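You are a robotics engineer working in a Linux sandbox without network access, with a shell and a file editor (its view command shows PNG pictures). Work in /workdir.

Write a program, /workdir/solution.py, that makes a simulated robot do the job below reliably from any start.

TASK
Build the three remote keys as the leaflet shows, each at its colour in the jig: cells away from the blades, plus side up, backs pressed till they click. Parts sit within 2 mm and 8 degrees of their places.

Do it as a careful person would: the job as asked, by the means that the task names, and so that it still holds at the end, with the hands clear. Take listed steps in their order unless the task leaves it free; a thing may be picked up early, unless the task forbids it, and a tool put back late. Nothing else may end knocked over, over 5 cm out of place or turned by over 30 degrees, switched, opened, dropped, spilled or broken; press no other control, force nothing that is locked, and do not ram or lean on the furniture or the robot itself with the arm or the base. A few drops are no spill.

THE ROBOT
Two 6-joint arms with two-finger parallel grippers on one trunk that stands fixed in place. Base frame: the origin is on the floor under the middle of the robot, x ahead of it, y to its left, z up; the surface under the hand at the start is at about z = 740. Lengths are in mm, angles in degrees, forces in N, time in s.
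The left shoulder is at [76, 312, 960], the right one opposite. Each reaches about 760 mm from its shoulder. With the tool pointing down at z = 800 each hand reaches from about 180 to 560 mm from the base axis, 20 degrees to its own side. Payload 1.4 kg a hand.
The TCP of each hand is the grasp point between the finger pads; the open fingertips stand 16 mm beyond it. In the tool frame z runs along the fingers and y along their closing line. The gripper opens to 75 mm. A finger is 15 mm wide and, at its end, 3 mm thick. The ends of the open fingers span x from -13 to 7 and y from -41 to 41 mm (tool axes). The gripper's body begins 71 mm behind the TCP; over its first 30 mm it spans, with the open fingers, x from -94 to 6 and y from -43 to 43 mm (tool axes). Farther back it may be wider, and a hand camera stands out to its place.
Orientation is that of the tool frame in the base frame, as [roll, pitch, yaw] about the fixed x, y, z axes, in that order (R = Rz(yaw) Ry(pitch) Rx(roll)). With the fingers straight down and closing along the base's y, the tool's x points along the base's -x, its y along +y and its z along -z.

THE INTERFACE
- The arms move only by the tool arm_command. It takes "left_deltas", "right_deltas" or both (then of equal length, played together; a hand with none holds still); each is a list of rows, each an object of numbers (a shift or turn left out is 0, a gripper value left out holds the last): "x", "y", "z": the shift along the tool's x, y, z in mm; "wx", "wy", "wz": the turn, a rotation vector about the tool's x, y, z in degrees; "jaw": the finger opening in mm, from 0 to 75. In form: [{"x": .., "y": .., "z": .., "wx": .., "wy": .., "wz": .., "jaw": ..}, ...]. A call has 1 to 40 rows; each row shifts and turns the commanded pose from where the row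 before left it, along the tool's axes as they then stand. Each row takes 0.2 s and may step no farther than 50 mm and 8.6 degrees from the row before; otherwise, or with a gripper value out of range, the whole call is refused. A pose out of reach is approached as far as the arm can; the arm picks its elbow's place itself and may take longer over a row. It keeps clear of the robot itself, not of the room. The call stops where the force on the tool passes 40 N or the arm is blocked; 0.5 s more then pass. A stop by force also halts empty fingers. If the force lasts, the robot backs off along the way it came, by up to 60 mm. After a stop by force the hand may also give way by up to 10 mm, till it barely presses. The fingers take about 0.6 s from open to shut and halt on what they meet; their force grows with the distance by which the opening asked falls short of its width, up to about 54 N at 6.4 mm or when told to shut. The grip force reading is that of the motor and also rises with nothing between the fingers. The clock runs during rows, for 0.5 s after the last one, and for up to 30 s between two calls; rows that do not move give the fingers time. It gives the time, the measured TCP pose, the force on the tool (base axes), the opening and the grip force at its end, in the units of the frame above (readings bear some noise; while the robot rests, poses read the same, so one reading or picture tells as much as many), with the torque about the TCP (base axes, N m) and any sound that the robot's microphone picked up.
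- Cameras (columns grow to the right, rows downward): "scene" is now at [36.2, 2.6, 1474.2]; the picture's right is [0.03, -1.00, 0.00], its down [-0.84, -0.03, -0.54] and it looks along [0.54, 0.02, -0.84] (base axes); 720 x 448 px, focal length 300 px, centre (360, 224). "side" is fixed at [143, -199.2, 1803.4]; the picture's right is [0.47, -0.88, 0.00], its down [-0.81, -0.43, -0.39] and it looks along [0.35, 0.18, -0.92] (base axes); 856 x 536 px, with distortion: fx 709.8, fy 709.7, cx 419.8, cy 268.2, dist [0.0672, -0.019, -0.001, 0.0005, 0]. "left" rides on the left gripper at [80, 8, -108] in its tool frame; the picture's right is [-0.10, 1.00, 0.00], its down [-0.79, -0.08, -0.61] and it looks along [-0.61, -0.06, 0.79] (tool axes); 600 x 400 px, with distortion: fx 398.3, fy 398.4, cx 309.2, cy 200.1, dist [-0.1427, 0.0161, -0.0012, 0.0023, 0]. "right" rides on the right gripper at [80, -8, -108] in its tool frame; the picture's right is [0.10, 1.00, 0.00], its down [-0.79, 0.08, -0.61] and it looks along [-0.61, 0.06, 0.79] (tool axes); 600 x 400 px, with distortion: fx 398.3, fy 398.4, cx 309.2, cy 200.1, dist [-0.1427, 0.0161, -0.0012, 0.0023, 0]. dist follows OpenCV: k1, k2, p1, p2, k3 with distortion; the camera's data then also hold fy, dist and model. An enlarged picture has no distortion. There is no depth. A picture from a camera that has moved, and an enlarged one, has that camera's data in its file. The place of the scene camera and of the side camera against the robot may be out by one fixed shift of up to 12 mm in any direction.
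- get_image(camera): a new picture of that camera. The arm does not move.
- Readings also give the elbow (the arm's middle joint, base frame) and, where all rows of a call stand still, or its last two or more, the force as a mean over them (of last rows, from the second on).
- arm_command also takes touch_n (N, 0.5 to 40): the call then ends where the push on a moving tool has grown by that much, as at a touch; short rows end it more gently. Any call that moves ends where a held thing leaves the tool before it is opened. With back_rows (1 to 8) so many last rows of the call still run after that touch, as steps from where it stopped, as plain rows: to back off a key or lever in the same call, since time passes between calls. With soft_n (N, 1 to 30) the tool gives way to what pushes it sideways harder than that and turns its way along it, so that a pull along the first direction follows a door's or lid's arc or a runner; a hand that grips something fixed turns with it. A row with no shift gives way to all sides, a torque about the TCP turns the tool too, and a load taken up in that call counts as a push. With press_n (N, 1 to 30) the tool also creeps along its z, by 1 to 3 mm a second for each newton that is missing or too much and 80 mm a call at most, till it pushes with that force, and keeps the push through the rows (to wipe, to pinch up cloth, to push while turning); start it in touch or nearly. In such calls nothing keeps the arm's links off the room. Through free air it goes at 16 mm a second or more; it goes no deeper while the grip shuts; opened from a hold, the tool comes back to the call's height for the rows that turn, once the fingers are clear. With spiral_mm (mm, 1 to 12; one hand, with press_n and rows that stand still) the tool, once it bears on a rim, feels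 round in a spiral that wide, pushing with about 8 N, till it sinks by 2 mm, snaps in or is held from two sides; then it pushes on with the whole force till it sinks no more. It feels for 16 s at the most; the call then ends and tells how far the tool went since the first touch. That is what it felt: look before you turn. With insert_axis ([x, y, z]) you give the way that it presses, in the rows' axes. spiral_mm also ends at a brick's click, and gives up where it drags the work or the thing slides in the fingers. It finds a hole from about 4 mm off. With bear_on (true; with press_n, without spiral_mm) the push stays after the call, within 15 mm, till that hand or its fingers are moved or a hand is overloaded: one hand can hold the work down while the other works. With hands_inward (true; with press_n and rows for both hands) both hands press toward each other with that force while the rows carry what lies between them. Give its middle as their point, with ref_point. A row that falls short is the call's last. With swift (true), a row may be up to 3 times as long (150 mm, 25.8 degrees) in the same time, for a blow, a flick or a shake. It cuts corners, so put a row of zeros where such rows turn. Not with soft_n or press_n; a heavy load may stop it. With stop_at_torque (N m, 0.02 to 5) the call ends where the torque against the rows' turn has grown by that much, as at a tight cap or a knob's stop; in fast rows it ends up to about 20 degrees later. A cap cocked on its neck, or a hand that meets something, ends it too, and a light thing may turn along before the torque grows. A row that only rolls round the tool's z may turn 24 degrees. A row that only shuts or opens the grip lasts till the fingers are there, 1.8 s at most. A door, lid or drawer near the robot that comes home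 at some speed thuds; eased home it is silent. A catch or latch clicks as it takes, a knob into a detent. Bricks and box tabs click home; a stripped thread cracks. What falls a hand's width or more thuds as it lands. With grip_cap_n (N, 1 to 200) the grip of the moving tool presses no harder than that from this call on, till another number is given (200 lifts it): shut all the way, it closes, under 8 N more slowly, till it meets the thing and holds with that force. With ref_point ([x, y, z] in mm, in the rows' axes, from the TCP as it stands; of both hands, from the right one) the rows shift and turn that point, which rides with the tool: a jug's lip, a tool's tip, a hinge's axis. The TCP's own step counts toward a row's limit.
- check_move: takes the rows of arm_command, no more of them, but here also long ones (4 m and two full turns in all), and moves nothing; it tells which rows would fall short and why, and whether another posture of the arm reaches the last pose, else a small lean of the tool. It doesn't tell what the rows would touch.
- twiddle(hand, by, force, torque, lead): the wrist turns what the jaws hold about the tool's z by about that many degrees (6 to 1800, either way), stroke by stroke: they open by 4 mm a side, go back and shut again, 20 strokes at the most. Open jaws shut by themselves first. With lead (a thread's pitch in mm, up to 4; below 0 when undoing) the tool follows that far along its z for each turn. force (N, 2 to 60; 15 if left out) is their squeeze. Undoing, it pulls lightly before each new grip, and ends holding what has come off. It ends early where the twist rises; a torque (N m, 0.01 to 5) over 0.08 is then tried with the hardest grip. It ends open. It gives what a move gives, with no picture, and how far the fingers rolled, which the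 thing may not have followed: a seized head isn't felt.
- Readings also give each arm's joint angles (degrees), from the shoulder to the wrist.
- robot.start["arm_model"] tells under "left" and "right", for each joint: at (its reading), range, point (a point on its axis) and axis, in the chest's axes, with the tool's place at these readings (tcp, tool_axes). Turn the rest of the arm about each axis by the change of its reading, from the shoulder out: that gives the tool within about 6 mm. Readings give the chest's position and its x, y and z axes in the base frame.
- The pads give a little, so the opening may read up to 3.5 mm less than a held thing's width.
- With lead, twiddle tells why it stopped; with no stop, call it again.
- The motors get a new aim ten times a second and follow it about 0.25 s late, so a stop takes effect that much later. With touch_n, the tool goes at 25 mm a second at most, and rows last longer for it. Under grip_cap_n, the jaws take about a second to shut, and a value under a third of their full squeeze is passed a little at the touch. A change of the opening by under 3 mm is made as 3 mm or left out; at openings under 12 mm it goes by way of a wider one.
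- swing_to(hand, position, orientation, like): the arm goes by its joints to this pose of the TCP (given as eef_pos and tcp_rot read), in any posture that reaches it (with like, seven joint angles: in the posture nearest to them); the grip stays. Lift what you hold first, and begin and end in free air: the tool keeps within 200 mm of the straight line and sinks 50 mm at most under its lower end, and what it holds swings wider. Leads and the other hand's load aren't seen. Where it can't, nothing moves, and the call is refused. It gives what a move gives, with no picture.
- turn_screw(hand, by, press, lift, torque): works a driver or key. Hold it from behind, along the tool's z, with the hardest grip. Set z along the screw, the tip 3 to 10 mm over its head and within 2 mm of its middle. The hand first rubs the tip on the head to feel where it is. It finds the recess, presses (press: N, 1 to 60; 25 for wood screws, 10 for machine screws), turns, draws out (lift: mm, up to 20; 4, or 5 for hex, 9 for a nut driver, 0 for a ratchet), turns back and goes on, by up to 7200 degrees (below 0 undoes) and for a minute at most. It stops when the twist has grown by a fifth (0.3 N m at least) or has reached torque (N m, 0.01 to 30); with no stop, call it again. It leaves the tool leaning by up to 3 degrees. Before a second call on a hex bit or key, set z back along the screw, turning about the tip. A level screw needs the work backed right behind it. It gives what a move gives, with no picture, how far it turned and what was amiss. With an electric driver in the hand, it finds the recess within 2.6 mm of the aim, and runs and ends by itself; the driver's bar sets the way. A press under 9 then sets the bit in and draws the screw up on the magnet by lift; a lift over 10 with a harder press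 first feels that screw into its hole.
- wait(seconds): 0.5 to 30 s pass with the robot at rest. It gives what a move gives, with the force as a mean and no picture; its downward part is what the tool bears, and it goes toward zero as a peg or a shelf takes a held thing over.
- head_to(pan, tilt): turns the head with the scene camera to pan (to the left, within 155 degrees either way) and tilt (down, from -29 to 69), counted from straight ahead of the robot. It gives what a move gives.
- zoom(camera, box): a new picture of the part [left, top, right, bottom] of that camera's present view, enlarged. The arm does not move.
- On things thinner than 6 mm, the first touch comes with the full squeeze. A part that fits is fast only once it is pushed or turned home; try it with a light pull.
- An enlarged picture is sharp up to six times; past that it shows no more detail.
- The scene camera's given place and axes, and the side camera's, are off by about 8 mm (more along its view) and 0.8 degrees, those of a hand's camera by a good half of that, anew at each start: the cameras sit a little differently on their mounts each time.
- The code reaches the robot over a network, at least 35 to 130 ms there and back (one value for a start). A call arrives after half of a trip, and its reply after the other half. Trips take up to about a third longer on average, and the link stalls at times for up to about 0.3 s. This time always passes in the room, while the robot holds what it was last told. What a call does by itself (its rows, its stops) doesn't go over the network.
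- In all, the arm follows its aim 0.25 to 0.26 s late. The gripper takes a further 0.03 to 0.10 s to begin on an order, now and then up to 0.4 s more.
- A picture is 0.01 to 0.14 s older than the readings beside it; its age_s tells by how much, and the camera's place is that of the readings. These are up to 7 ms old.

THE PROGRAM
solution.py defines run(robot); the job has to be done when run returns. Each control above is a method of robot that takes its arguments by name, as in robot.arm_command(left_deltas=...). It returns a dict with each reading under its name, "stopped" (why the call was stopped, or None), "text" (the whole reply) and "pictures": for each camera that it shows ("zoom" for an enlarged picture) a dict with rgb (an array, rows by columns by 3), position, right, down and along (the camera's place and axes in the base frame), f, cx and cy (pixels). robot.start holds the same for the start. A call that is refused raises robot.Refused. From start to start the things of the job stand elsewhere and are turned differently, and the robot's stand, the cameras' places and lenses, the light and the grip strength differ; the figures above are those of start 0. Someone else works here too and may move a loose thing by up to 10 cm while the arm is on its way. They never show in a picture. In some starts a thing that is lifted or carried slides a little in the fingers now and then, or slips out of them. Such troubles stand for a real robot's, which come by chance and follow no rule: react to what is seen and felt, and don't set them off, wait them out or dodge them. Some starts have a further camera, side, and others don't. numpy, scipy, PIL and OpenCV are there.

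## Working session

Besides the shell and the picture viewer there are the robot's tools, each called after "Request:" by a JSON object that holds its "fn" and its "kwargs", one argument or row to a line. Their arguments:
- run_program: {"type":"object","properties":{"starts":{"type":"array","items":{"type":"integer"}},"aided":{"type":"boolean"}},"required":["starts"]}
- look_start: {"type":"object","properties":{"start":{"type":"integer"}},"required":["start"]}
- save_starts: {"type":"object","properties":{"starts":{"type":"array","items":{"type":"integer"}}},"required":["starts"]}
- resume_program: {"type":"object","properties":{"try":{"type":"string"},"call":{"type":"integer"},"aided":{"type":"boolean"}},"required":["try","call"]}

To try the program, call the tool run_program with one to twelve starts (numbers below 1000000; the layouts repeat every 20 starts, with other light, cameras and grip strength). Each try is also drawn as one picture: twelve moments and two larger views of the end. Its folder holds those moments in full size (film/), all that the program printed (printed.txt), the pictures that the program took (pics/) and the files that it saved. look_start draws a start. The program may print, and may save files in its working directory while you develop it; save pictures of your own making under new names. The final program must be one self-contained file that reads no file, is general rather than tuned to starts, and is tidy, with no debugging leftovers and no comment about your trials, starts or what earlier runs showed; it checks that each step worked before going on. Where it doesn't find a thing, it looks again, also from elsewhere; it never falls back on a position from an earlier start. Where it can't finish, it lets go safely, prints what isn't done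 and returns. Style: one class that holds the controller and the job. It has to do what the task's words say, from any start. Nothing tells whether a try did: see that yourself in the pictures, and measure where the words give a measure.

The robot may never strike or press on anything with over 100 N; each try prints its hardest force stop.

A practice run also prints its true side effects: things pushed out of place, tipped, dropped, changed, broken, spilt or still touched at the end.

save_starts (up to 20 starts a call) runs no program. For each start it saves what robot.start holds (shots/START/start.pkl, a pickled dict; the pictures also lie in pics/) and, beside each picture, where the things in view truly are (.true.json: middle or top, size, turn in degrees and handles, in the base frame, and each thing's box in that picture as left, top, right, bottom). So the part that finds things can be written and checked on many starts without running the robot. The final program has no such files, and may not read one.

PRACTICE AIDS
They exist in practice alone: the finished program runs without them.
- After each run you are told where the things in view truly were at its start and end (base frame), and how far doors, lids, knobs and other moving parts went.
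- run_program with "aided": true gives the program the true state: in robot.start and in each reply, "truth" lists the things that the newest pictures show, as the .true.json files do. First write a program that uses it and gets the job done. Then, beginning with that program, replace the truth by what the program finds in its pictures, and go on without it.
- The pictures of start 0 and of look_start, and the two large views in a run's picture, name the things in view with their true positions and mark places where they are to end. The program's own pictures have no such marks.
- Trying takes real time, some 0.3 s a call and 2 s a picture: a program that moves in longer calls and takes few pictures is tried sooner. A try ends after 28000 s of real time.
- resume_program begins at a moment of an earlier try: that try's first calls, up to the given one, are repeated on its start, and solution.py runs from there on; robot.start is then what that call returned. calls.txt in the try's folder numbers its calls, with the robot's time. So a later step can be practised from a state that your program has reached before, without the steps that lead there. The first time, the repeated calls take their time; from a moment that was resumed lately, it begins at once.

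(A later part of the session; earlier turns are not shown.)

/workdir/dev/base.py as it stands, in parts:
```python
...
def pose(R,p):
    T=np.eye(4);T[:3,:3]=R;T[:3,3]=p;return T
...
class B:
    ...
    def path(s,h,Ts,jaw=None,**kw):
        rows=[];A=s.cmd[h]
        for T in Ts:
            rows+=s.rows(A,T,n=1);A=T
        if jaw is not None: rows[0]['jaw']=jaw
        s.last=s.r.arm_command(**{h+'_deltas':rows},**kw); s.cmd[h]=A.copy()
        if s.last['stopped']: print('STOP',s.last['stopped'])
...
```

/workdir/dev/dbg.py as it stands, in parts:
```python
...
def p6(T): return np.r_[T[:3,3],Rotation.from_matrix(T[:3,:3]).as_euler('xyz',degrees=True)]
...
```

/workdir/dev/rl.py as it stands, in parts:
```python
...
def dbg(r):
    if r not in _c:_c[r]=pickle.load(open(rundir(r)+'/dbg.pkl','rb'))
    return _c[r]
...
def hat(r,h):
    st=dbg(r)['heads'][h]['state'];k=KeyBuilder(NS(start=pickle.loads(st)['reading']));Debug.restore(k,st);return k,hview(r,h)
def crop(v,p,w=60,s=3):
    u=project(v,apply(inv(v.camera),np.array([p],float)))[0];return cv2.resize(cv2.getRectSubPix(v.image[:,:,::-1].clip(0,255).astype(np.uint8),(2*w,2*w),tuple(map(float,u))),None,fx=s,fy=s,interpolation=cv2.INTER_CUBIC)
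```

```bash
cd /workdir && cat src/e_arm.py src/f_move.py src/g_plan.py src/z_run.py
```

```text
    # ------------------------------------------------------------ where a hand truly is

    def new_arm(self, hand):
        """An arm's state. Its bias tells how the true pose differs from the one that is read."""
        motors = self.motors(hand)
        return SimpleNamespace(hand=hand, aim=motors, motors=motors, slack=np.zeros(6), lag=JOINT_LAG.copy(),
                               jaw=self.reading[hand + "_opening"], mount=None, part=None, hold=None, width=0,
                               bias=np.zeros(len(BIAS_SIZES)), doubt=np.diag(BIAS_SIZES ** 2), looked_at=None)

    def motors(self, hand):
        """The angles that the motors read, made finer by the reading of the TCP."""
        q = np.delete(self.reading[hand + "_joint angles"], 2).astype(float)
        pose = forward(hand, q)
        rates = pose[:3, :3] @ jacobian(hand, q)[:3]
        miss = self.reading[hand + "_eef_pos"] - pose[:3, 3]
        return q + rates.T @ np.linalg.solve(rates @ rates.T + 4 * np.eye(3), miss)

    def listen(self, reply):
        """Keeps track of whether a back has last snapped on or popped off."""
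        heard = str(reply.get("heard"))
        if "snap" in heard or "pop" in heard:
            self.clicked = heard.rfind("snap") > heard.rfind("pop")

    def note(self, reply):
        """Takes in the readings of a move."""
        self.reading = reply
        self.listen(reply)
        for arm in self.arms.values():
            motors = self.motors(arm.hand)
            arm.slack, arm.motors = np.clip(arm.slack + motors - arm.motors, -JOINT_PLAY, JOINT_PLAY), motors

    def joints(self, arm):
        """The angles of the links, which trail their motors."""
        return arm.motors - arm.slack - JOINT_FLEX * (arm.aim - arm.motors)

    def tool(self, arm, q=None, bias=None):
        """The true pose of the fingers at joint angles q (by default those of now)."""
        q = self.joints(arm) if q is None else q
        zero, stand, wrist, play, sag = np.split(arm.bias if bias is None else bias, [6, 12, 18, 24])
        droop = np.r_[0, sag * np.sin(np.radians(np.cumsum(q[1:4]))), 0, 0]
        return (frame(500, 0, TABLE) @ twist(stand) @ frame(-500, 0, -TABLE)
                @ forward(arm.hand, q + zero + droop) @ twist(wrist + play))

    def gripper(self, arm, pose):
        return SimpleNamespace(shape=gripper_shape(max(self.reading[arm.hand + "_opening"], 0)), pose=pose)

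    def find_fingers(self, arm, picture):
        """Measures where the hand's camera sits against the fingers."""
        read = frame(*self.reading[arm.hand + "_eef_pos"], *self.reading[arm.hand + "_tcp_rot"])
        view = make_view(picture, inv(read) @ camera_pose(picture), self.gains[arm.hand])
        fingers = self.gripper(arm, None)
        draws = twist(self.rng.normal(size=(12000, 6)) * [8, 7, 8, 0, 0, 0])
        if match(view, fingers, [], draws, np.array([8, 8, 8, 0.2, 0.2, 0.2]), 2) > 0.7:
            arm.mount = inv(fingers.pose) @ view.camera

    def locate_hand(self, arm, picture):
        """Fits the hand's camera to the things that it shows, and learns the arm's bias from that."""
        q = self.joints(arm)
        if arm.looked_at is not None:
            keep = np.ones(len(BIAS_SIZES))
            keep[18:24] = 0.9 * np.exp(-norm(q - arm.looked_at) / 40)
            arm.bias = arm.bias * keep
            arm.doubt = arm.doubt * np.outer(keep, keep) + np.diag(BIAS_SIZES ** 2 * (1 - keep ** 2))
        arm.looked_at = q
        tool = self.tool(arm, q)
        rates = np.array([offset(tool, self.tool(arm, q, arm.bias + 0.01 * e)) / 0.01
                          for e in np.eye(len(BIAS_SIZES))]).T
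        doubt = rates @ arm.doubt @ rates.T
        spread = np.linalg.cholesky(doubt)
        view = make_view(picture, tool @ arm.mount, self.gains[arm.hand])
        around = [thing for thing in self.things() if thing is not arm.part]

        def blockers():
            now = view.camera @ inv(arm.mount)
            held = [SimpleNamespace(shape=arm.part.shape, pose=now @ arm.hold)] if arm.part else []
            return [self.gripper(arm, now)] + held

        def attempt(start):
            view.camera = start @ arm.mount
            copies = [SimpleNamespace(**vars(thing)) for thing in around]
            marks = [copy for copy, edges in zip(copies, seen) if len(edges) > 8]
            others = copies + blockers()
            information = refine(view, marks, [mark.spread / 4 for mark in marks], others, start, spread,
                                 (8, 5, 3, 2, 2))
            shares, counts = np.array([agreement(view, mark, others) for mark in marks]).T
            return shares @ counts, counts.sum(), information, view.camera

        seen = [seen_edges(view, thing, around + blockers()) if thing.spread is not FREE else [] for thing in around]
        view.located = False
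        if max(map(len, seen)) < 20:
            return view
        tries = [attempt(tool)]
        if tries[0][0] < 0.7 * tries[0][1]:
            edges = np.vstack([np.c_[apply(thing.pose, e[:, :3]), e[:, 3:6] @ thing.pose[:3, :3].T, e[:, 6:9],
                                     0 * e[:, 9], e[:, 10]] for thing, e in zip(around, seen) if len(e)])
            draws = np.zeros((1, 6))
            for scale, level in ((1.3, 8), (0.3, 4)):
                draws = np.resize(draws, (6000, 6)) + scale * self.rng.normal(size=(6000, 6)) @ spread.T
                draws = draws[best_guesses(view, edges, inv(tool @ twist(draws) @ arm.mount), level, 4, 150)]
            tries += [attempt(tool @ twist(draw)) for draw in draws]
        hits, count, information, camera = max(tries, key=lambda result: result[0])
        view.located = hits > max(0.4 * count, 20)
        view.share = hits / max(count, 1), count, len(tries)  #D
        if view.located:
            gain = arm.doubt @ rates.T
            for _ in range(3):
                arm.bias = arm.bias + gain @ np.linalg.solve(doubt, offset(self.tool(arm, q), camera @ inv(arm.mount)))
            arm.doubt = arm.doubt - gain @ information @ inv(np.eye(6) + doubt @ information) @ gain.T
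        view.camera = self.tool(arm, q) @ arm.mount
        return view

    def look(self, arm, part=None, colour=None):
        """Takes a picture with the hand's camera: finds the hand, its hold, a loose part and a key in it."""
        reply = self.robot.get_image(camera=arm.hand)
        self.listen(reply)
        picture = reply["pictures"][arm.hand]
        if arm.part:
            self.check_hold(arm, picture)
        view = self.locate_hand(arm, picture)
        tool = self.tool(arm)
        if arm.part:
            arm.part.pose = tool @ arm.hold
        view.others = self.things() + [self.gripper(arm, tool)]
        if colour and view.located:
            self.follow(view, self.built[colour])
        if part and not self.track(view, part, (tool @ TIP)[2] < top_of(part)[2] + 8):
            self.phantoms.append((part.kind, part.last))
            raise RuntimeError(f"a {part.kind} is not where it was")
        return view

    def upper_side(self, arm, view, cell):
        """Tells the cell's plus side from its blank minus side by the print, in an enlarged picture."""
        middle, half = project(view, apply(inv(view.camera), top_of(cell)))[0], view.size / 9
        middle = np.clip(middle, half, view.size - half)
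        picture = self.robot.zoom(camera=arm.hand, box=np.r_[middle - half, middle + half].tolist())["pictures"]["zoom"]
        close = make_view(picture, view.camera, self.gains[arm.hand])
        self.log("INK %.3f o%.2f" % (ink(close, cell), openness(close, cell.pose)), [t["tilt"] for t in sorted(self.robot.truth or [], key=lambda t: norm(t["centre"] - cell.pose[:3, 3]) if "cell" in t["name"] else 1e9)[:1]]); self.zooms[self.robot.n] = picture, view.camera, self.gains[arm.hand], cell.pose  #D
        return PLUS_UP if ink(close, cell) > 0.05 else MINUS_UP

    def holds(self, arm):
        """Whether something keeps the fingers from shutting as far as they were told."""
        return self.reading[arm.hand + "_opening"] > arm.jaw + 1

    def check_hold(self, arm, picture):
        """Measures how the part sits in the fingers, unless it is seen edge-on."""
        if not self.holds(arm):
            raise RuntimeError(f"a {arm.part.kind} has left the fingers")
        view, fingers = make_view(picture, arm.mount, self.gains[arm.hand]), [self.gripper(arm, np.eye(4))]
        small = arm.part.kind == "cell"
        if openness(view, arm.hold) < (0.3 if small else 0.1):
            return
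        held = SimpleNamespace(shape=dim_shape(arm.part), pose=arm.hold)
        refine(view, [held], [HELD / 6], fingers, reaches=(3, 2, 2))
        share, arm.hold = agreement(view, held, fingers)[0], held.pose
        if share < 0.85:
            poses = arm.hold @ twist(self.rng.normal(size=(3000, 6)) * HELD * (2 if share < 0.5 else 0.7))
            spread, margin = (HELD / 2, 0.2) if small else (HELD, 0.06)
            if match(view, held, fingers, poses, spread, 2, 3) > max(share + margin, 0.45):
                arm.hold = held.pose
        held.pose = arm.hold; view.share = agreement(view, held, fingers)[0]; self.held_view = view, held, fingers  #D

    def calibrate(self, arm):
        """Shows the fingers to the hand's camera against the jig, and finds the hand for the first time."""
        for x in (25, 5, 45, -15):
            spot = (self.jig.pose @ [x, -40 * MIRROR[arm.hand], 0, 1])[:3]
            poses = [pointing_down(*spot, bearing(arm.hand, spot), tilt) @ frame(95, 0, -135)
                     for tilt in (8, 15, 22, 28)]
            self.travel(arm, min(poses, key=lambda pose: self.strain(arm, pose)), 70)
            picture = self.robot.get_image(camera=arm.hand)["pictures"][arm.hand]
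            self.find_fingers(arm, picture)
            view = None if arm.mount is None else self.locate_hand(arm, picture)
            if view and view.located:
                self.balance(arm.hand, view, [self.gripper(arm, self.tool(arm))])
                return
        raise RuntimeError(f"the {arm.hand} hand's camera can't be placed")

    # ------------------------------------------------------------ moving

    def solve(self, arm, goal):
        """Joint angles that put the fingers truly at the goal, or None."""
        q = inverse(arm.hand, goal @ frame(z=-25))
        q = inverse(arm.hand, goal) if q is None else q
        for _ in range(3):
            if q is not None:
                q = inverse(arm.hand, goal @ inv(self.tool(arm, q)) @ forward(arm.hand, q))
        return q

    def reach(self, arm, goal):
        q = self.solve(arm, goal)
        if q is None or q[2] < 22:
            raise RuntimeError("a pose is out of reach")
        return q

    def send(self, arm, path, jaw=None, jaw_row=0):
        """Leads the arm's aim through the given joint angles, a row for each."""
        rows = []
        for q in path:
            q = arm.aim if q is None else np.clip(q, JOINT_RANGE[:, 0] + [1, 1, 17, 1, 1, 1], JOINT_RANGE[:, 1] - 1)
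            step = offset(forward(arm.hand, arm.aim), forward(arm.hand, q))
            count = int(max(norm(step[:3]) / 45, norm(step[3:]) / 8)) + 1
            stages = [twist(step * i / count) for i in range(count + 1)]
            rows += [dict(zip(("x", "y", "z", "wx", "wy", "wz"), offset(a, b).round(6).tolist()))
                     for a, b in zip(stages, stages[1:])]
            arm.aim = q
        if jaw is not None:
            rows[jaw_row]["jaw"] = arm.jaw = float(np.clip(jaw, 0, 75))
        for first in range(0, len(rows), 40):
            self.note(self.robot.arm_command(**{arm.hand + "_deltas": rows[first:first + 40]}))
            if arm.part:
                arm.part.pose = self.tool(arm, arm.motors - arm.slack) @ arm.hold
            reason = self.reading["stopped"]
            if reason or "out of reach" in self.reading["text"]:
                self.back_off(arm)
                raise RuntimeError(reason or "the arm has fallen short")

    def back_off(self, arm):
        """After a stop the arms' aims are unknown: lifts the hand into free air and sets them anew."""
        for _ in range(3):
            pose = forward(arm.hand, arm.motors)
            step = offset(pose, above(pose, (pose @ TIP)[2] + 40))[:3] / 5
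            self.note(self.robot.arm_command(**{arm.hand + "_deltas": [dict(zip("xyz", step.tolist()))] * 5}))
            if all([self.reset_aim(each) for each in self.arms.values()]):
                return

    def reset_aim(self, arm):
        arm.aim = arm.motors
        pose = forward(arm.hand, arm.aim)
        angles = Rotation.from_matrix(pose[:3, :3]).as_euler("xyz", degrees=True)
        try:
            self.note(self.robot.swing_to(hand=arm.hand, position=pose[:3, 3].tolist(), orientation=angles.tolist()))
        except self.robot.Refused:
            return False
        return not self.reading["stopped"]

    def lead(self, arm, way):
        """How far beyond its goal each joint is aimed, to get there against its friction."""
        return arm.lag.mean(0) + np.clip(way / JOINT_STEP, -1, 1) * (arm.lag[1] - arm.lag[0]) / 2

    def glide(self, arm, goals, pace=20, jaw=None, jaw_row=0):
        """Moves through the poses without dipping between them, at so many mm a row."""
        path, start = [], self.joints(arm)
        for goal in goals:
            end = self.reach(arm, goal)
            first, last = forward(arm.hand, start), forward(arm.hand, end)
            count = int(max(norm((last - first)[:3, 3]) / pace, abs(end - start).max() / 5)) + 1
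            lead = self.lead(arm, end - start)
            for share in np.arange(1, count + 1) / count:
                q = start + share * (end - start)
                pose = forward(arm.hand, q)
                level = inverse(arm.hand, frame(z=first[2, 3] + share * (last - first)[2, 3] - pose[2, 3]) @ pose)
                path.append((q if level is None else level) + lead)
            start = end
        self.send(arm, path, jaw, jaw_row)

    def rise(self, arm):
        """Lifts the hand to the height at which it clears everything on the table."""
        tool = self.tool(arm)
        if (tool @ TIP)[2] < CARRY_HEIGHT - 8:
            stages = [frame(z=9) @ tool, above(frame(z=9) @ tool)]
            self.glide(arm, [stage for stage in stages if self.solve(arm, stage) is not None]
                       or [above(tool @ frame(z=-30))], 6)

    def travel(self, arm, goal, jaw=None):
        for other in self.arms.values():
            if other is not arm:
                self.park(other)
        self.rise(arm)
        self.glide(arm, [goal], 20 if arm.part else 35, jaw)

    def park(self, arm):
        m = MIRROR[arm.hand]
        goal = pointing_down(250, -420 * m, 960, -30 * m)
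        if norm(offset(self.tool(arm), goal)) > 40:
            self.rise(arm)
            self.glide(arm, [goal], 40)

    def set_jaw(self, arm, opening):
        self.send(arm, [None] * 3, opening)

    def servo(self, arm, goal, tolerance, point=TIP, calls=20):
        """Works the joints against their friction till a point of the tool is as it would be at the goal.

        The tolerance is given along and about the room's axes. Returns the number of moves made.
        """
        def error(pose):
            turn = Rotation.from_matrix(goal[:3, :3] @ pose[:3, :3].T).as_rotvec(degrees=True)
            return np.r_[((goal - pose) @ point)[:3], turn] / tolerance

        moved = np.ones(6, bool)
        for call in range(calls):
            q, aim = self.joints(arm), arm.aim
            miss = error(self.tool(arm, q))
            if abs(miss).max() < 1:
                return call
            if abs(self.reach(arm, goal) - q).max() > 3 or norm(miss[:3] * tolerance[:3]) > 12:
                self.glide(arm, [goal], 6)
                continue
            rates = np.array([(miss - error(self.tool(arm, q + 0.01 * e))) / 0.01 for e in np.eye(6)]).T
            free = np.ones(6)
            for j in (1, 2, 4, 5, 3, 0):
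                used = rates * free
                way = np.linalg.solve(used.T @ used + 0.01 * np.eye(6), used.T @ miss)
                free[j] = abs(way[j]) > JOINT_STEP[j] * self.rng.uniform(0.3, 0.7)
            sign = np.sign(way) * free
            lead = np.where(sign > 0, arm.lag[1], arm.lag[0]) + np.clip(way, -3, 3)
            lead = np.where(~moved & (sign * (aim - q - lead) > -0.1), aim - q + sign * 0.15, lead)
            middle, half = arm.lag.mean(0), np.maximum(arm.lag[1] - arm.lag[0], 0) / 2
            lead = np.where(free, lead, np.clip(aim - q, middle - 0.7 * half, middle + 0.7 * half))
            self.send(arm, [q + lead])
            now = self.joints(arm)
            moved = sign * (now - q) > 0.4 * JOINT_STEP
            for j in np.flatnonzero(moved):
                side = int(sign[j] > 0)
                arm.lag[side, j] += 0.3 * np.clip(q[j] + lead[j] - now[j] - arm.lag[side, j], -0.5, 0.5)
            arm.lag = np.clip(arm.lag, JOINT_LAG - 0.6, JOINT_LAG + 0.6)
        return calls

    def push(self, arm, force, point=TIP, goal=None):
        """Leads the aim so far beyond a pose (by default that of now) that a point of the tool exerts this force."""
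        q = self.joints(arm)
        tool = self.tool(arm, q)
        way = np.zeros(6) if goal is None else self.reach(arm, goal) - q
        levers = np.array([((self.tool(arm, q + 0.01 * e) - tool) @ point)[:3] for e in np.eye(6)]) / np.radians(10)
        aim = q + way + self.lead(arm, way) + np.degrees(levers @ force / JOINT_STIFFNESS)
        self.send(arm, np.linspace(arm.aim, aim, 4 + int(abs(aim - arm.aim).max() / 4))[1:])

    # ------------------------------------------------------------ choosing a grasp

    def strain(self, arm, tool):
        """How awkward a pose and the way down to it are for the arm; infinite if out of reach."""
        joints = [self.solve(arm, tool)]
        joints.append(None if joints[0] is None else self.solve(arm, above(frame(z=10) @ tool)))
        if joints[1] is None:
            return np.inf
        elbow = min(q[2] for q in joints)
        room = min(np.minimum(q - JOINT_RANGE[:, 0], JOINT_RANGE[:, 1] - q).min() for q in joints)
        at_trunk = any(q[0] > 71.5 or norm((forward(arm.hand, q) @ CAMERA)[:2]) < 215 for q in joints)
        if elbow < 30 or room < 8 or at_trunk:
            return np.inf
        return (180 - slope(tool) + 0.1 * abs(joints[0][5]) + max(65 - elbow, 0) ** 2 / 30 + max(20 - room, 0))

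    def crowding(self, tool, opening, skip=None):
        """How near the hand comes to anything but what is right under it; infinite if it would run into it."""
        points = [(x, sign * (opening / 2 + y), z) for z, rear, thickness in FINGER_ROOM
                  for x in np.linspace(rear, 5.8, 4) for y in (0, thickness) for sign in (1, -1)]
        points += [(x, y, z) for x, z, side in HAND_ROOM for y in range(-side, side + 1, 4)]
        points = apply(tool, np.array(points))
        gap = min([points[:, 2].min() + 2.5 - TABLE]
                  + [-depth_inside(thing, points + [0, 0, 2.5 * (thing.shape.size != PLUS_UP.size)]).max()
                     for thing in self.things() if thing is not skip])
        return np.inf if gap < 0.3 else 15 * max(2.3 - gap, 0)

    def grasps(self, part, cramped):
        """Ways to grip the part, and whether it can then go on to its seat (if upside down: be turned over)."""
        lean, small = slope(part.pose), part.kind == "cell"
        room = 4 if cramped else 5 if part.kind == "board" else 9
        tilts = [*np.arange(-5 * round(lean / 5) - 5, 48 + lean, 5)]
        if overturned(part) and (inv(self.jig.pose) @ part.pose)[0, 3] < -95:
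            tilts.append(TURNING_TILT)
        grips = GRIPS["overturned board" if part.kind == "board" and overturned(part) else part.kind]
        for x, top, depth, width, turns, direct in grips:
            depth = (depth + 2 * (small and lean > 15)) * (0.6 if cramped > 1 else 1)
            direct = direct and (part.spread is FLAT or not small)
            for turn, tilt in product(turns, tilts):
                if lean < 72 and abs((part.pose @ frame(yaw=turn))[2, 1]) < (0.2 if small else 0.45):
                    along, angle = np.clip(tilt / 10, -2.5, 2.5), np.radians(abs(tilt))
                    bite = max((depth - (5.2 - abs(along)) * np.sin(angle)) / max(np.cos(angle), 0.7), 1.5)
                    pose = pointing_down(x, 0, top, turn, tilt) @ frame(-along, 0, bite - TIP[2])
                    turning = tilt == TURNING_TILT and (part.kind != "shell" or turn == 0)
                    yield SimpleNamespace(pose=pose, x=x, width=width, opening=min(max(width + room, 13), 75),
                                          direct=direct and (turning or not overturned(part)))

    def plan(self, part, seat, cramped=0):
        """The best arm and grasp for the part, and by what turn it goes on to its seat, if it can."""
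        turns = {"cell": range(0, 360, 15), "back": (0, 180)}.get(part.kind, (0,))
        options = []
        for grasp in self.grasps(part, cramped):
            tool = part.pose @ grasp.pose
            for arm in self.arms.values():
                if inverse(arm.hand, tool @ frame(z=-25)) is not None or inverse(arm.hand, tool) is not None:
                    cost = (self.strain(arm, tool) + 15 * (grasp.width > 60) + 40 * (grasp.width < 10)
                            + 20 * abs(tool[2, 1]) + 20 * sum(norm(offset(tool, miss)) < 25 for miss in self.misses))
                    options.append((cost, arm, grasp))
        best = np.inf, None, None, None
        for cost, arm, grasp in sorted(options, key=lambda option: option[0]):
            if cost < best[0]:
                cost += self.crowding(part.pose @ grasp.pose, grasp.opening, part)
            if cost < best[0]:
                ways = [(90, None)]
                if seat is not None and grasp.direct and overturned(part):
                    ways = [(0, 0)]
                elif seat is not None and grasp.direct and 180 - slope(grasp.pose) < 48:
                    ways += [(1.5 * self.strain(arm, seat @ frame(yaw=turn) @ grasp.pose), turn) for turn in turns]
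                extra, turn = min(ways, key=lambda way: way[0])
                if cost + extra < best[0]:
                    best = cost + extra, arm, grasp, turn
        return self.plan(part, seat, cramped + 1) if best[1] is None and cramped < 2 else best


def run(robot):
    KeyBuilder(robot).build()
```

```bash
cd /workdir && cat dev/mp.py dev/mk.py dev/final.py; grep -n "def overlaps" -A14 src/c_vision.py; grep -n "def is_gone" -A14 src/c_vision.py; cat dev/sm dev/ck.py
```

```text
# mp.py RUN SNAPCALL VARIANT : release experiment
import sys,glob,pickle,subprocess
r,n,v=sys.argv[1],int(sys.argv[2]),sys.argv[3]
d=pickle.load(open(f'/workdir/runs/{r}/dbg.pkl','rb'));aims={h:a.tolist() for h,a in [c for c in d['calls'] if c[0]==n][0][2].items()}
open('/workdir/dev/m6.py','w').write(f'''
def main(k):
    k.restore(STATE);k.note(k.robot.start)
    for h,a in {aims}.items():k.arms[h].aim=np.array(a)
    arm=[a for a in k.arms.values() if a.part][0];h=arm.hand;pt=arm.hold[:,3]
    {v}
    print(k.robot.start[h+'_eef_pos'])
    for n,x,_ in k.robot.calls:print(n,x[h+'_eef_pos'],x[h+'_ft_force'],x[h+'_opening'],x.get('heard'))
''')
subprocess.run(['python3','/workdir/dev/mk.py','m6',r,str(min(m for m in d['looks'] if m>n)),str(n)])
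# usage: mk.py MAIN [RUN CALL]  -> builds solution.py with the debugging harness (and a saved state)
import sys,glob,pickle,base64,zlib
s=''.join(open(f).read() for f in sorted(glob.glob('/workdir/src/[a-y]_*.py')))+open('/workdir/dev/dbg.py').read()+open(f'/workdir/dev/{sys.argv[1]}.py').read()
if len(sys.argv)>2:
    d=pickle.load(open(glob.glob(f'/workdir/runs/{sys.argv[2]}*/dbg.pkl')[0],'rb'))
    n=int(sys.argv[3]);d=d['states'][n] if n in d['states'] else {**d['heads'],**d['looks']}[n]['state']
    s+=f'\nN0={sys.argv[-1]}\nimport base64,zlib\nSTATE=zlib.decompress(base64.b64decode({base64.b64encode(zlib.compress(d))!r}))\n'
compile(s,'s','exec');open('/workdir/solution.py','w').write(s)
# builds the clean solution.py
import glob,re
s=''.join(open(f).read() for f in sorted(glob.glob('/workdir/src/[a-z]_*.py')))
s=''.join(l for l in s.splitlines(True) if not l.rstrip().endswith('#D'))
s=re.sub(r'\n*\n(# -{20,})',r'\n\n\n\1',s);s=re.sub(r'\n*\n(    # -{20,})',r'\n\n\1',s);s=re.sub(r'\n*\n(def |class )',r'\n\n\n\1',s)
compile(s,'s','exec');open('/workdir/solution.py','w').write(s)
for i,l in enumerate(s.split('\n'),1):
    if len(l)>120 or 'self.log' in l: print(i,len(l),l[:100])
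print(s.count('\n'),'lines')
67:def overlaps(view, point, things):
68-    """Whether a point falls on one of the things in the picture."""
69-    eye = view.camera[:3, 3]
70-    return any(hides(thing, eye, [2 * point - eye], 1)[0] for thing in things)
71-
72-
73-def seen_edges(view, thing, others):
74-    """The samples of a thing that should show in the view."""
75-    eye, edges = view.camera[:3, 3], thing.shape.edges
76-    pixels = project(view, apply(inv(view.camera) @ thing.pose, edges[:, :3]))
77-    edges = edges[facing(edges, (inv(thing.pose) @ view.camera)[:3, 3])
78-                  & np.all((pixels > 3) & (pixels < view.size - 4), 1)]
79-    for other in others:
80-        if len(edges) and other is not thing:
81-            edges = edges[~hides(other, eye, apply(thing.pose, edges[:, :3]), 0.1)]
193:def is_gone(view, part, things):
194-    """Whether the part's place is in sight, and the part is not there."""
195-    trial, others = SimpleNamespace(**vars(part)), [thing for thing in things if thing is not part]
196-    refine(view, [trial], [FLAT], others)
197-    share, count = agreement(view, trial, others)
198-    return count > 10 + 0.08 * len(part.shape.edges) and (share < 0.4 or not has_colour(view, trial, others))
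199-
200-
201-def is_lookalike(view, back, others):
202-    """Whether what has a back's outline shows the details of a shell, or of the back's other face."""
203-    for form in [shell_shape(back.tint), shell_underside(back.tint), back.faces[1]]:
204-        rival = SimpleNamespace(shape=form, pose=back.pose)
205-        refine(view, [rival], [FREE], others)
206-        if form is not back.shape and agreement(view, rival, others)[0] > 0.75:
207-            return True
#!/usr/bin/env python3
# compact story of runs: only what is unusual
import sys,re,glob
for r in [x for a in sys.argv[1:] for x in sorted(glob.glob(f'/workdir/runs/{a}' if 'start' in a else f'/workdir/runs/{a}_*'))]:
    o='== '+r.split('/')[-1]
    for l in open(r+'/log.txt'):
        w=l.split()
        if len(w)<2:continue
        if w[1]=='FIT_PART':o+=f' |{w[0]} {w[2][:2]}{w[3][0].upper()}'
        elif w[1]=='SEATED?':
            v=[float(x) for x in re.findall(r'-?\d+\.\d+',l)]
            if v[-2]<.75 or v[-2]<v[-1]-.06 or max(map(abs,v[5:7]))>1.15 or v[4]>3.5:o+=f' ({w[0]} sl{v[4]} xy{v[5]},{v[6]} {v[-2]}/{v[-1]})'
        elif w[1] in('SET_DOWN','NUDGE','SEARCH','DRAG','TURN_OVER','INJECT'):o+=' '+{'SET_DOWN':'SD','NUDGE':'N'}.get(w[1],w[1])
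        elif w[1]=='pressed':o+=' P'+w[2]
        elif w[1]=='tucked' and float(w[2])>2.2:o+=f' T{w[0]}:'+''.join(w[2:3])+' '.join(w[3:])
        elif w[1]=='SOUND' and 'snap' not in l:o+=f' {w[0]}:'+w[3]
        elif w[1]=='TROUBLE' and w[2] in('fit_part','recover'):o+=f' !{w[0]} '+re.sub('stopped in row.*held thing.*','SLIP',' '.join(w[3:]))[:70]
        elif 'Error' in l:o+=l
    print(o,'END',w[0])
# ck.py RUN... : end state by the truth of the last head view
import sys,glob,pickle,numpy as np
for r in [x for a in sys.argv[1:] for x in sorted(glob.glob(f'/workdir/runs/{a}_*'))]:
    D=pickle.load(open(r+'/dbg.pkl','rb'));T=D['heads'][max(D['heads'])]['truth'];o=[]
    S=[t for t in T if t['name']=='key shell']
    for t in T:
        z={'key shell':756,'circuit board':759,'coin cell':760,'key back':763}.get(t['name'])
        if z:
            s=min(S,key=lambda s:np.linalg.norm(np.subtract(s['centre'],t['centre'])));dy=(t['yaw']-s['yaw']+90)%180-90
            if t['centre'][2]!=z or t['tilt']>0 or (abs(dy)>1 and 'cell' not in t['name']): o.append((t['name'],t['centre'],t['tilt'],dy))
    if o: print(r[14:],o)
```

```bash
cd /workdir && export OMP_NUM_THREADS=1 && cat dev/m6.py; dev/lg 056_start157 1040 1075 | cut -c1-200
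```

```text
def main(k):
    k.restore(STATE);k.note(k.robot.start)
    for h,a in {'right': [16.85598569986545, 57.8874803477995, 74.10959327653612, 37.898750878972464, 54.78955748101049, -65.94757045646176], 'left': [-32.53295310543925, 0.5168065251645626, 108.05743127140444, 71.74806435843153, 91.48200334572505, -0.7391217466765381]}.items():k.arms[h].aim=np.array(a)
    arm=[a for a in k.arms.values() if a.part][0];h=arm.hand;pt=arm.hold[:,3]
    k.push(arm,[0,0,-14],pt);k.push(arm,[0,0,-20],pt);k.push(arm,[0,0,-2],pt);k.look(arm);k.let_go(arm,12)
    print(k.robot.start[h+'_eef_pos'])
    for n,x,_ in k.robot.calls:print(n,x[h+'_eef_pos'],x[h+'_ft_force'],x[h+'_opening'],x.get('heard'))
1042 servo 3 left [0.9 0.9 1.6 0.1 -0.2 -0.0] F [1.6 1.9 1.4]
1043 look r cam 0.54/401/2 jump 0.5 0.2 held 0.72 [-8.9 -0.1 -16.3 -1.5 50.2 -2.1] at [506.4 50.9 762.3 2.1 -1.0 3.0]
1047 tucked 1.7 [-1.0 -0.9 2.1]
1049 jaw 30.0 36.9 49.4
1053 SOUND heard: snap ['stopped', 'text', 'time', 'chest position', 'chest axes', 'head pan, tilt', 'heard', 'truth', 'pictures']
1053 pressed 17 [2.5 1.4 14.3]
1055 look r cam 0.52/377/2 jump 0.8 0.3 held 0.74 [-8.8 -0.1 -16.3 -1.5 51.0 -2.0] at [504.3 48.5 759.5 0.4 0.3 3.8]
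1055 LET_GO right 12
1056 SOUND heard: pop ['stopped', 'text', 'time', 'chest position', 'chest axes', 'head pan, tilt', 'heard', 'truth', 'pictures']
1056 jaw 50.0 50.2 0.0
1057 TROUBLE fit_part the red back has come off again
1057 RECOVER
1057 SURVEY
1067 FIT_PART shell red
1067 SEARCH shell0 True
1069 look l cam 0.90/366/1 jump 0.3 0.1
1071 look l cam 0.85/649/1 jump 0.7 0.2
1073 look l cam 0.81/492/1 jump 0.7 0.3
1075 look l cam 0.70/114/2 jump 1.6 0.2
```

```bash
cd /workdir && export OMP_NUM_THREADS=1 && python3 dev/mp.py 056_start157 1053 "k.push(arm,[0,0,-20],pt);k.push(arm,[0,0,-26],pt);k.push(arm,[0,0,-2],pt);k.look(arm);k.let_go(arm,12)"; grep -l "heard: pop" runs/*/log.txt | while read f; do echo $f; grep -B5 -A1 "heard: pop" $f | cut -c1-150 | head -16; done
```

```text
runs/029_start6/log.txt
673      look r cam 0.80/591/1 jump 0.1 0.1 held 0.91 [-5.4 0.2 -18.1 2.2 20.3 -0.1] at [480.1 -15.3 761.8 1.8 -0.8 2.0]
680      tucked 2.9 [-1.1 -2.0 1.3]
682     jaw 30.0 37.1 51.7
687     SOUND heard: snap ['stopped', 'text', 'time', 'chest position', 'chest axes', 'head pan, tilt', 'heard', 'truth', 'pictures']
687     pressed 20 [2.9 0.6 17.2]
688     SOUND heard: pop ['stopped', 'text', 'time', 'chest position', 'chest axes', 'head pan, tilt', 'heard', 'truth', 'pictures']
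689     look r cam 0.79/581/1 jump 0.7 0.0 held 0.90 [-5.5 0.2 -18.1 2.2 20.3 -0.1] at [479.4 -16.5 759.5 0.5 -0.1 2.3]
runs/031_start39/log.txt
676      tucked 1.7 [-1.2 -2.0 1.3]
678     jaw 60.0 67.2 57.0
681     SOUND heard: snap ['stopped', 'text', 'time', 'chest position', 'chest axes', 'head pan, tilt', 'heard', 'stops so far', 'truth', 'pictures']
681     pressed 14 [3.8 2.9 12.8]
683     look r cam 0.71/457/1 jump 1.0 0.1 held 0.93 [-7.7 -0.2 -17.0 -39.3 -0.9 -89.7] at [466.1 9.9 759.2 0.6 0.1 6.7]
684    SOUND heard: pop ['stopped', 'text', 'time', 'chest position', 'chest axes', 'head pan, tilt', 'heard', 'stops so far', 'truth', 'pictures']
684    LET_GO right 12
runs/036_start63/log.txt
591      look r cam 0.62/424/2 jump 0.5 0.1 held 0.76 [-7.2 0.0 -18.7 -38.9 -1.3 -91.0] at [471.6 72.3 762.4 2.1 -1.5 6.8]
595      tucked 1.7 [-0.4 -1.9 2.5]
597     jaw 60.0 67.0 55.6
598     SOUND heard: snap ['stopped', 'text', 'time', 'chest position', 'chest axes', 'head pan, tilt', 'heard', 'truth', 'pictures']
598     pressed 8 [4.9 3.2 7.2]
599     SOUND heard: pop ['stopped', 'text', 'time', 'chest position', 'chest axes', 'head pan, tilt', 'heard', 'truth', 'pictures']
600     look r cam 0.62/411/2 jump 1.1 0.1 held 0.85 [-7.2 0.0 -18.6 -39.0 -1.3 -90.9] at [469.6 70.6 760.1 0.5 -0.2 6.9]
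runs/038_start42/log.txt
715     jaw 30.0 36.9 48.8
718     SOUND heard: snap ['stopped', 'text', 'time', 'chest position', 'chest axes', 'head pan, tilt', 'heard', 'truth', 'pictures']
718     pressed 14 [1.9 0.9 10.6]
720     look r cam 0.48/353/3 jump 1.4 0.1 held 0.65 [-9.8 -0.3 -15.6 -2.3 54.5 -3.2] at [489.8 40.4 759.6 0.3 -0.4 -0.0]
720    LET_GO right 12
721     SOUND heard: pop ['stopped', 'text', 'time', 'chest position', 'chest axes', 'head pan, tilt', 'heard', 'truth', 'pictures']
721     jaw 50.0 49.9 0.0
runs/056_start157/log.txt
1049     jaw 30.0 36.9 49.4
1053     SOUND heard: snap ['stopped', 'text', 'time', 'chest position', 'chest axes', 'head pan, tilt', 'heard', 'truth', 'pictures']
1053     pressed 17 [2.5 1.4 14.3]
1055     look r cam 0.52/377/2 jump 0.8 0.3 held 0.74 [-8.8 -0.1 -16.3 -1.5 51.0 -2.0] at [504.3 48.5 759.5 0.4 0.3 3.8]
1055    LET_GO right 12
1056     SOUND heard: pop ['stopped', 'text', 'time', 'chest position', 'chest axes', 'head pan, tilt', 'heard', 'truth', 'pictures']
1056     jaw 50.0 50.2 0.0
runs/057_start150/log.txt
1080     jaw 60.0 66.9 58.3
1081     SOUND heard: snap ['stopped', 'text', 'time', 'chest position', 'chest axes', 'head pan, tilt', 'heard', 'truth', 'pictures']
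1081     pressed 8 [0.9 -0.1 7.3]
1083     look r cam 0.68/447/2 jump 0.9 0.1 held 0.77 [-6.4 -0.3 -19.7 40.4 2.2 88.7] at [522.1 -84.2 759.8 -0.1 0.1 175.3]
1083    LET_GO right 12
1084     SOUND heard: pop ['stopped', 'text', 'time', 'chest position', 'chest axes', 'head pan, tilt', 'heard', 'truth', 'pictures']
1084     jaw 80.0 75.0 0.0
runs/058_start150/log.txt
1082  look r cam 0.69/443/2 jump 0.4 0.1 held 0.80 [-6.4 -0.2 -19.7 40.4 2.2 88.7] at [521.8 -84.6 759.7 -0.0 -0.0 175.3]
1084  look r cam 0.69/446/2 jump 0.6 0.2 held 0.75 [-6.4 -0.2 -19.7 40.4 2.2 88.7] at [522.1 -84.2 759.8 -0.1 0.1 175.4]
1084  LET_GO right 12
1085   SOUND heard: pop ['stopped', 'text', 'time', 'chest position', 'chest axes', 'head pan, tilt', 'heard', 'truth', 'pictures']
1085   jaw 80.0 75.0 0.0
runs/059_start150/log.txt
1083  look r cam 0.70/444/2 jump 0.5 0.2 held 0.82 [-6.4 -0.3 -19.7 40.4 2.3 88.7] at [522.2 -84.5 759.7 0.0 0.0 175.4]
1083  LET_GO right 12
1084   SOUND heard: pop ['stopped', 'text', 'time', 'chest position', 'chest axes', 'head pan, tilt', 'heard', 'truth', 'pictures']
1084   jaw 80.0 75.0 0.1
```

Request:
{"fn": "resume_program", "kwargs": {
  "try": "056_start157",
  "call": 1053,
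  "aided": true
}}

```text
start 157: the program ran to its end; ended at 1565 s after 6 calls; force stops 0; side effects: none; picture: runs/061_start157/film.png
truly, at the start (base frame, mm): key shell middle [500.0, 231.0, 759.0], turned -93.0 degrees; circuit board middle [493.0, -196.0, 759.0], turned -87.0 degrees; coin cell middle [580.0, 299.0, 757.0], turned -87.0 degrees; key shell middle [495.0, 168.0, 759.0], turned -89.0 degrees; circuit board middle [498.0, -258.0, 759.0], turned -86.0 degrees; coin cell middle [583.0, 235.0, 757.0], turned -87.0 degrees; key shell middle [488.0, 294.0, 759.0], turned -88.0 degrees; circuit board middle [500.0, -323.0, 759.0], turned -87.0 degrees; coin cell middle [586.0, 196.0, 748.0], turned -93.0 degrees; key back middle [591.0, -425.0, 744.0], turned -143.0 degrees; key back middle [583.0, -191.0, 754.0], turned -87.0 degrees; key back middle [586.0, -258.0, 754.0], turned -87.0 degrees
truly, at the end (base frame, mm): key shell middle [520.0, 61.0, 756.0], turned -87.0 degrees; circuit board middle [500.0, 61.0, 759.0], turned -87.0 degrees; coin cell middle [489.0, -13.0, 760.0], turned 83.0 degrees; key shell middle [525.0, -12.0, 756.0], turned -87.0 degrees; circuit board middle [504.0, -12.0, 759.0], turned -87.0 degrees; coin cell middle [485.0, 60.0, 760.0], turned 20.0 degrees; key shell middle [528.0, -88.0, 756.0], turned -87.0 degrees; circuit board middle [507.0, -90.0, 759.0], turned -87.0 degrees; coin cell middle [549.0, 88.0, 762.0], turned 170.0 degrees; key back middle [500.0, 60.0, 764.0], turned -85.0 degrees; key back middle [583.0, -191.0, 754.0], turned -87.0 degrees; key back middle [586.0, -258.0, 754.0], turned -87.0 degrees; leaflet middle [809.0, -83.0, 873.0], turned -82.0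 degrees
[492.2, 51.1, 763.6]
1054 [491.0, 49.1, 761.2] [2.3, 1.7, 18.0] 36.9 None
1055 [489.8, 46.7, 756.7] [2.3, 1.2, 23.0] 36.9 None
1056 [496.3, 53.8, 767.5] [-1.1, -0.8, 3.6] 36.9 None
1058 [491.7, 47.8, 761.9] [-0.3, 0.9, 0.1] 50.2 pop
1059 [473.6, 48.7, 798.3] [3.7, 3.8, -0.7] 50.2 None
```

```bash
cd /workdir && export OMP_NUM_THREADS=1 && dev/sm 057_start140; cat dev/dbg.py; cat dev/m2.py dev/m3.py; cat rl.py dev/rl.py 2>/dev/null | head -60
```

```text
== 057_start140 |17 shR INJECT !35 injected |45 shR |87 shW INJECT !103 injected |113 shR SEARCH !148 a shell is nowhere to be seen |158 shR SEARCH !193 a shell is nowhere to be seen |203 shR SEARCH !238 a shell is nowhere to be seen |248 shR SEARCH !283 a shell is nowhere to be seen |293 shR SEARCH !328 a shell is nowhere to be seen |338 shR SEARCH !373 a shell is nowhere to be seen |383 shR SEARCH !418 a shell is nowhere to be seen |428 shW |464 shB SD INJECT !484 injected |494 shB SD TURN_OVER SEARCH |578 boW |618 boB INJECT !636 injected |646 boB SD |700 ceW INJECT !722 injected |732 ceW !747 the fingers have missed a cell |758 ceW SD INJECT !801 injected |811 ceW TURN_OVER SEARCH (894 sl3.3 xy1.2,0.4 0.87/0.98) N |911 ceB SD TURN_OVER SEARCH N (1060 sl3.6 xy-1.2,-0.1 0.97/0.99) |1061 baW P11 (1120 sl5.0 xy-0.2,-0.6 0.86/0.84) |1120 baB INJECT !1163 injected |1173 baB T1214:2.9[-2.1 -2.4 1.0] P14 END 1225

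import pickle,os,time,traceback
Trouble=(RuntimeError,ValueError)
np.set_printoptions(precision=1,suppress=True,linewidth=200)
def p6(T): return np.r_[T[:3,3],Rotation.from_matrix(T[:3,:3]).as_euler('xyz',degrees=True)]
def fm(v): return '['+' '.join('%.1f'%x for x in v)+']'
def draw(im,view,things,others,sc=1):
    for t in things:
        e=seen_edges(view,t,others)
        if not len(e):continue
        u,n=project_edges(view,inv(view.camera)@t.pose,e);gp,s=edge_gaps(view,u,n,e,2)
        for a,b,k in zip((u+.5)*sc-.5,n,(abs(gp)<.8)&(s>3)):
            d=b[::-1]*[1,-1]*1.3;cv2.line(im,tuple(((a-d)*16).astype(int)),tuple(((a+d)*16).astype(int)),(0,255,255) if k else (255,0,255),1,cv2.LINE_AA,4)
class Spy:
    def __init__(s,r): s.r=r;s.start=r.start;s.Refused=r.Refused;s.n=globals().get('N0',0);s.pic=None;s.truth=None;s.calls=[];s.f=open('log.txt','w');s.depth=0
    def log(s,*a): print(s.n,' '*s.depth,*a,file=s.f,flush=True)
    def __getattr__(s,name):
        def f(**k):
            s.n+=1;r=getattr(s.r,name)(**k)
            if r.get('pictures'): s.pic=list(r['pictures'].values())[0];s.truth=r.get('truth')
            if 'time' in r and 'left_eef_pos' in r: s.calls.append((s.n,{a:b for a,b in r.items() if a not in('pictures','truth')},{h:a.aim.copy() for h,a in s.k.arms.items()}))
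            if r.get('stopped'): s.log('STOPPED',r['stopped'])
            for l in r['text'].split('\n'):
                if any(w in l.lower() for w in('sound','click','thud','heard')): s.log('SOUND',l,[a for a in r if 'left' not in a and 'right' not in a])
            return r
        return f
class Debug(KeyBuilder):
    def __init__(s,robot):
        super().__init__(Spy(robot));s.robot.k=s;s.log=s.robot.log;s.all=list(s.parts);s.zooms={};s.looks={};s.states={};s.heads={}
    def state(s):
        return pickle.dumps(dict(gains=s.gains,head=s.head,fix=[f.pose for f in s.fixtures],nests=s.nests,parts=[(p.pose,[n for n in('FIXED','FLAT','FREE','LEANING','SEEN') if globals()[n] is p.spread]+[p.last]) for p in s.all],minus=[overturned(p) for p in s.all],closed=s.closed,kept=[s.ix(p) for p in s.parts],
          built={c:{k:s.ix(p) for k,p in b.items()} for c,b in s.built.items()},arms={h:{**vars(a),'part':s.ix(a.part)} for h,a in s.arms.items()},reading={a:b for a,b in s.reading.items() if a not in('pictures','truth','text','arm_model')}))
    def ix(s,p): return None if p is None else [q is p for q in s.all].index(True)
    def restore(s,b):
        s.all=list(s.parts);d=pickle.loads(b);s.gains=d.get('gains',s.gains);s.head=d['head'];s.nests=d['nests'];s.fixtures=[SimpleNamespace(shape=f,pose=p,spread=FIXED) for f,p in zip([jig_shape(list(s.nests)),tray_shape(LEFT_POSTS),tray_shape(RIGHT_POSTS)],d['fix'])];s.jig=s.fixtures[0]
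        for p,(T,n) in zip(s.parts,d['parts']):p.pose=T;p.spread=globals()[n[0]];p.last=n[1] if len(n)>1 else None
        s.built={c:{k:s.parts[i] for k,i in b.items()} for c,b in d['built'].items()};s.reading=d['reading']
        for h,a in d['arms'].items(): vars(s.arms[h]).update(a);s.arms[h].part=None if a['part'] is None else s.parts[a['part']]
        s.closed=d.get('closed',set());s.parts=[s.all[i] for i in d.get('kept',range(12))]
        for p,m in zip(s.all,d.get('minus',[])):p.shape=p.faces[1] if m else p.shape
        for c in s.closed:p=s.all[COLOURS.index(c)];p.shape=key_shape(c);p.faces=p.shape,p.faces[1]
    def head_view(s,*a):
        v=super().head_view(*a);cv2.imwrite(f'h{s.robot.n:04d}.png',v.image[:,:,::-1].clip(0,255).round().astype(np.uint8))
        s.heads[s.robot.n]=dict(state=s.state() if s.nests else None,view={a:b for a,b in vars(v).items() if a not in('image','gradients')},truth=s.robot.truth);return v
    def locate_hand(s,arm,picture):
        T=s.tool(arm);v=super().locate_hand(arm,picture);s.lv=v;v.jump=offset(T,s.tool(arm));return v
    def look(s,arm,part=None,colour=None):
        parts=[part] if part else [];ot=[]
        st=s.state();s.lv=None;s.held_view=None;n=s.robot.n+1
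        try: return super().look(arm,part,colour)
        finally:
            p=s.robot.pic;v=s.lv;im=cv2.resize((255*(p['rgb'][:,:,::-1]/255.)**.7).astype(np.uint8),None,fx=1.5,fy=1.5,interpolation=cv2.INTER_CUBIC);o='look '+arm.hand[0]
            s.looks[n]=dict(state=st,hand=arm.hand,parts=[s.ix(q) for q in parts],colour=colour,cam={a:b for a,b in p.items() if a!='rgb'},q=s.joints(arm),tool=s.tool(arm),share=getattr(v,'share',None),truth=s.robot.truth)
            cv2.imwrite(f'r{n:04d}.png',p['rgb'][:,:,::-1])
            if v is not None:
                ot=s.things()+[s.gripper(arm,s.tool(arm))];draw(im,v,[t for t in s.things() if t is not arm.part],ot,1.5)
                o+=' cam %.2f/%d/%d'%getattr(v,'share',(0,0,0))+' jump %.1f %.1f'%(norm(v.jump[:3]),norm(v.jump[3:]))
            if s.held_view:
                hv,h,f=s.held_view;draw(im,hv,[h],f,1.5);o+=' held %.2f '%hv.share+fm(p6(frame(pitch=180)@h.pose))+(' at '+fm(p6(arm.part.pose)) if arm.part and arm.part.pose is not None else '')
            for q in parts if v else []: o+=f' {q.kind} '+('LOST' if q.pose is None else '%.2f '%agreement(v,q,ot)[0]+fm(p6(q.pose))+'F'*(q.spread is FLAT)+'-'*overturned(q))
            s.log(o);cv2.imwrite(f'o{n:04d}.jpg',im,[1,88])
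    def servo(s,arm,goal,tolerance,point=TIP,*a,**k):
        n=super().servo(arm,goal,tolerance,point,*a,**k);T=s.tool(arm)
        s.log('servo',n,'left',fm(np.r_[((T-goal)@point)[:3],Rotation.from_matrix(T[:3,:3]@goal[:3,:3].T).as_rotvec(degrees=True)]),'F',fm(s.reading[arm.hand+'_ft_force']));return n
    def set_jaw(s,arm,o):
        super().set_jaw(arm,o);s.log('jaw %.1f'%o,s.reading[arm.hand+'_opening'],s.reading[arm.hand+'_gripper_force'])
    def plan(s,part,seat,*a):
        t=time.time();r=super().plan(part,seat,*a)
        if r[1]: T=part.pose@r[2].pose;s.log('plan %.0f'%r[0],r[1].hand,'turn',r[3],'tool',fm(p6(T@frame(pitch=180))),'w',r[2].width,'%.1fs'%(time.time()-t))
        return r
    def finish(s):
        pickle.dump(dict(zooms=s.zooms,heads=s.heads,looks=s.looks,states=s.states,calls=s.robot.calls),open('dbg.pkl','wb'))
def _wrap(name):
    def f(s,*a,**k):
        if s.nests: s.states.setdefault(s.robot.n,s.state())
        s.log(name.upper(),*[getattr(x,'hand',None) or (f'{x.kind}{s.ix(x)}' if hasattr(x,'kind') else x if isinstance(x,(str,int)) else '') for x in a]);s.robot.depth+=1
        try: return getattr(KeyBuilder,name)(s,*a,**k)
        except Trouble as e: s.log('TROUBLE',name,e);raise
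        finally:
            s.robot.depth-=1
            if s.nests: s.states[s.robot.n]=s.state()
    f.__name__=name;setattr(Debug,name,f)
for _n in('pick','set_down','insert','survey','calibrate','snap_on','tuck_in','nudge','fit_part','recover','let_go','turn_over','drag','search'):
    if hasattr(KeyBuilder,_n):_wrap(_n)
def run(robot):
    k=Debug(robot)
    try: main(k)
    except Exception: print(traceback.format_exc()[-700:]);k.log(traceback.format_exc())
    finally: k.finish()
def main(k):
    k.restore(STATE);k.prepare=lambda:None;k.build()
# fault injection: drops parts in mid-carry
def main(k):
    rng=np.random.default_rng(int(sum(k.robot.start['left_eef_pos'])*10+k.robot.start['pictures']['scene']['rgb'].sum())+7);done={}
    real=k.robot.r.arm_command
    def arm_command(**a):
        for arm in k.arms.values():
            rows=a.get(arm.hand+'_deltas')
            if rows and arm.part and len(rows)>5 and forward(arm.hand,arm.aim)[2,3]>795 and done.get(k.ix(arm.part),0)<1 and rng.random()<(.45 if arm.part.kind=='cell' else .15)*(1.6 if sum(abs(r.get('x',0))+abs(r.get('y',0)) for r in rows)>60 else .4):
                done[k.ix(arm.part)]=1;i=int(rng.integers(len(rows)//3,len(rows)));rows[i]['jaw']=min(arm.width+4,75)
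                k.log('INJECT',arm.part.kind,i,len(rows))
                r=dict(real(**{arm.hand+'_deltas':rows[:i+1]+[{},{},{'jaw':arm.jaw},{},{}]}));r['stopped']='injected';return r
        return real(**a)
    k.robot.r=SimpleNamespace(**{n:getattr(k.robot.r,n) for n in('get_image','zoom','swing_to','head_to')},arm_command=arm_command)
    k.build()
# replay helpers: rebuild the state at a look of a run
from lib import *
exec(open('/workdir/dev/dbg.py').read().split('def _wrap')[0].replace("open('log.txt','w')","open('/dev/null','w')"))
np.set_printoptions(precision=2,suppress=True,linewidth=170)
_c={}
def rundir(r): return sorted(glob.glob(f'/workdir/runs/{r}*'),key=len)[0]
def dbg(r):
    if r not in _c:_c[r]=pickle.load(open(rundir(r)+'/dbg.pkl','rb'))
    return _c[r]
def at(r,n):
    L=dbg(r)['looks'][n];d=pickle.loads(L['state']);pic={**L['cam'],'rgb':cv2.imread(f'{rundir(r)}/r{n:04d}.png')[:,:,::-1]}
    k=KeyBuilder(NS(start=d['reading'],get_image=lambda camera:{'pictures':{camera:pic}}));Debug.restore(k,L['state'])
    return k,k.arms[L['hand']],pic,[k.all[i] for i in L['parts']]
def topdown(view,pose,z,w,h,s=12):
    x,y=np.meshgrid(np.arange(-w,w,1/s),np.arange(h,-h,-1/s));return np.clip(sample(view,project(view,apply(inv(view.camera)@pose,np.stack([x,y,0*x+z],-1))))[:,:,::-1],0,255)
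def hview(r,h):
    H=dbg(r)['heads'][h];return NS(**H['view'],gradients={},image=np.float32(cv2.imread(f'{rundir(r)}/h{h:04d}.png')[:,:,::-1]))
def hat(r,h):
    st=dbg(r)['heads'][h]['state'];k=KeyBuilder(NS(start=pickle.loads(st)['reading']));Debug.restore(k,st);return k,hview(r,h)
def crop(v,p,w=60,s=3):
    u=project(v,apply(inv(v.camera),np.array([p],float)))[0];return cv2.resize(cv2.getRectSubPix(v.image[:,:,::-1].clip(0,255).astype(np.uint8),(2*w,2*w),tuple(map(float,u))),None,fx=s,fy=s,interpolation=cv2.INTER_CUBIC)
```

```bash
cd /workdir/dev && export OMP_NUM_THREADS=1 && cat > /tmp/t1.py <<'E'
import sys;sys.path[:0]=['/workdir/dev','/workdir']
from rl import *
r='057_start140';D=dbg(r);hs=sorted(D['heads']);print(hs[:6])
h=[x for x in hs if x>103][0]
k,v=hat(r,h)
for t in D['heads'][h]['truth']:
    if 'shell' in t['name']:print(t['centre'],t['yaw'],t['tilt'])
k2,_=hat(r,[x for x in hs if x>h][0])
for p in k2.all[:3]:print(p.tint,None if p.pose is None else p6(p.pose),p.last)
cv2.imwrite('/workdir/view/a.png',crop(v,k.jig.pose[:3,3],260,2))
E
python3 /tmp/t1.py
```

```text
[12, 45, 113, 158, 203, 248]
[490.0, 26.0, 756.0] -85.0 0
[485.0, 24.0, 764.0] -86.0 0
[439.0, 254.0, 759.0] -91.0 0
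red None [480.65  20.32 760.  ]
white [475.58  18.44 759.18  -0.15  -0.29   3.81] [477.54   1.3  760.  ]
blue [430.55 250.84 755.    -0.     0.    -1.57] None
```

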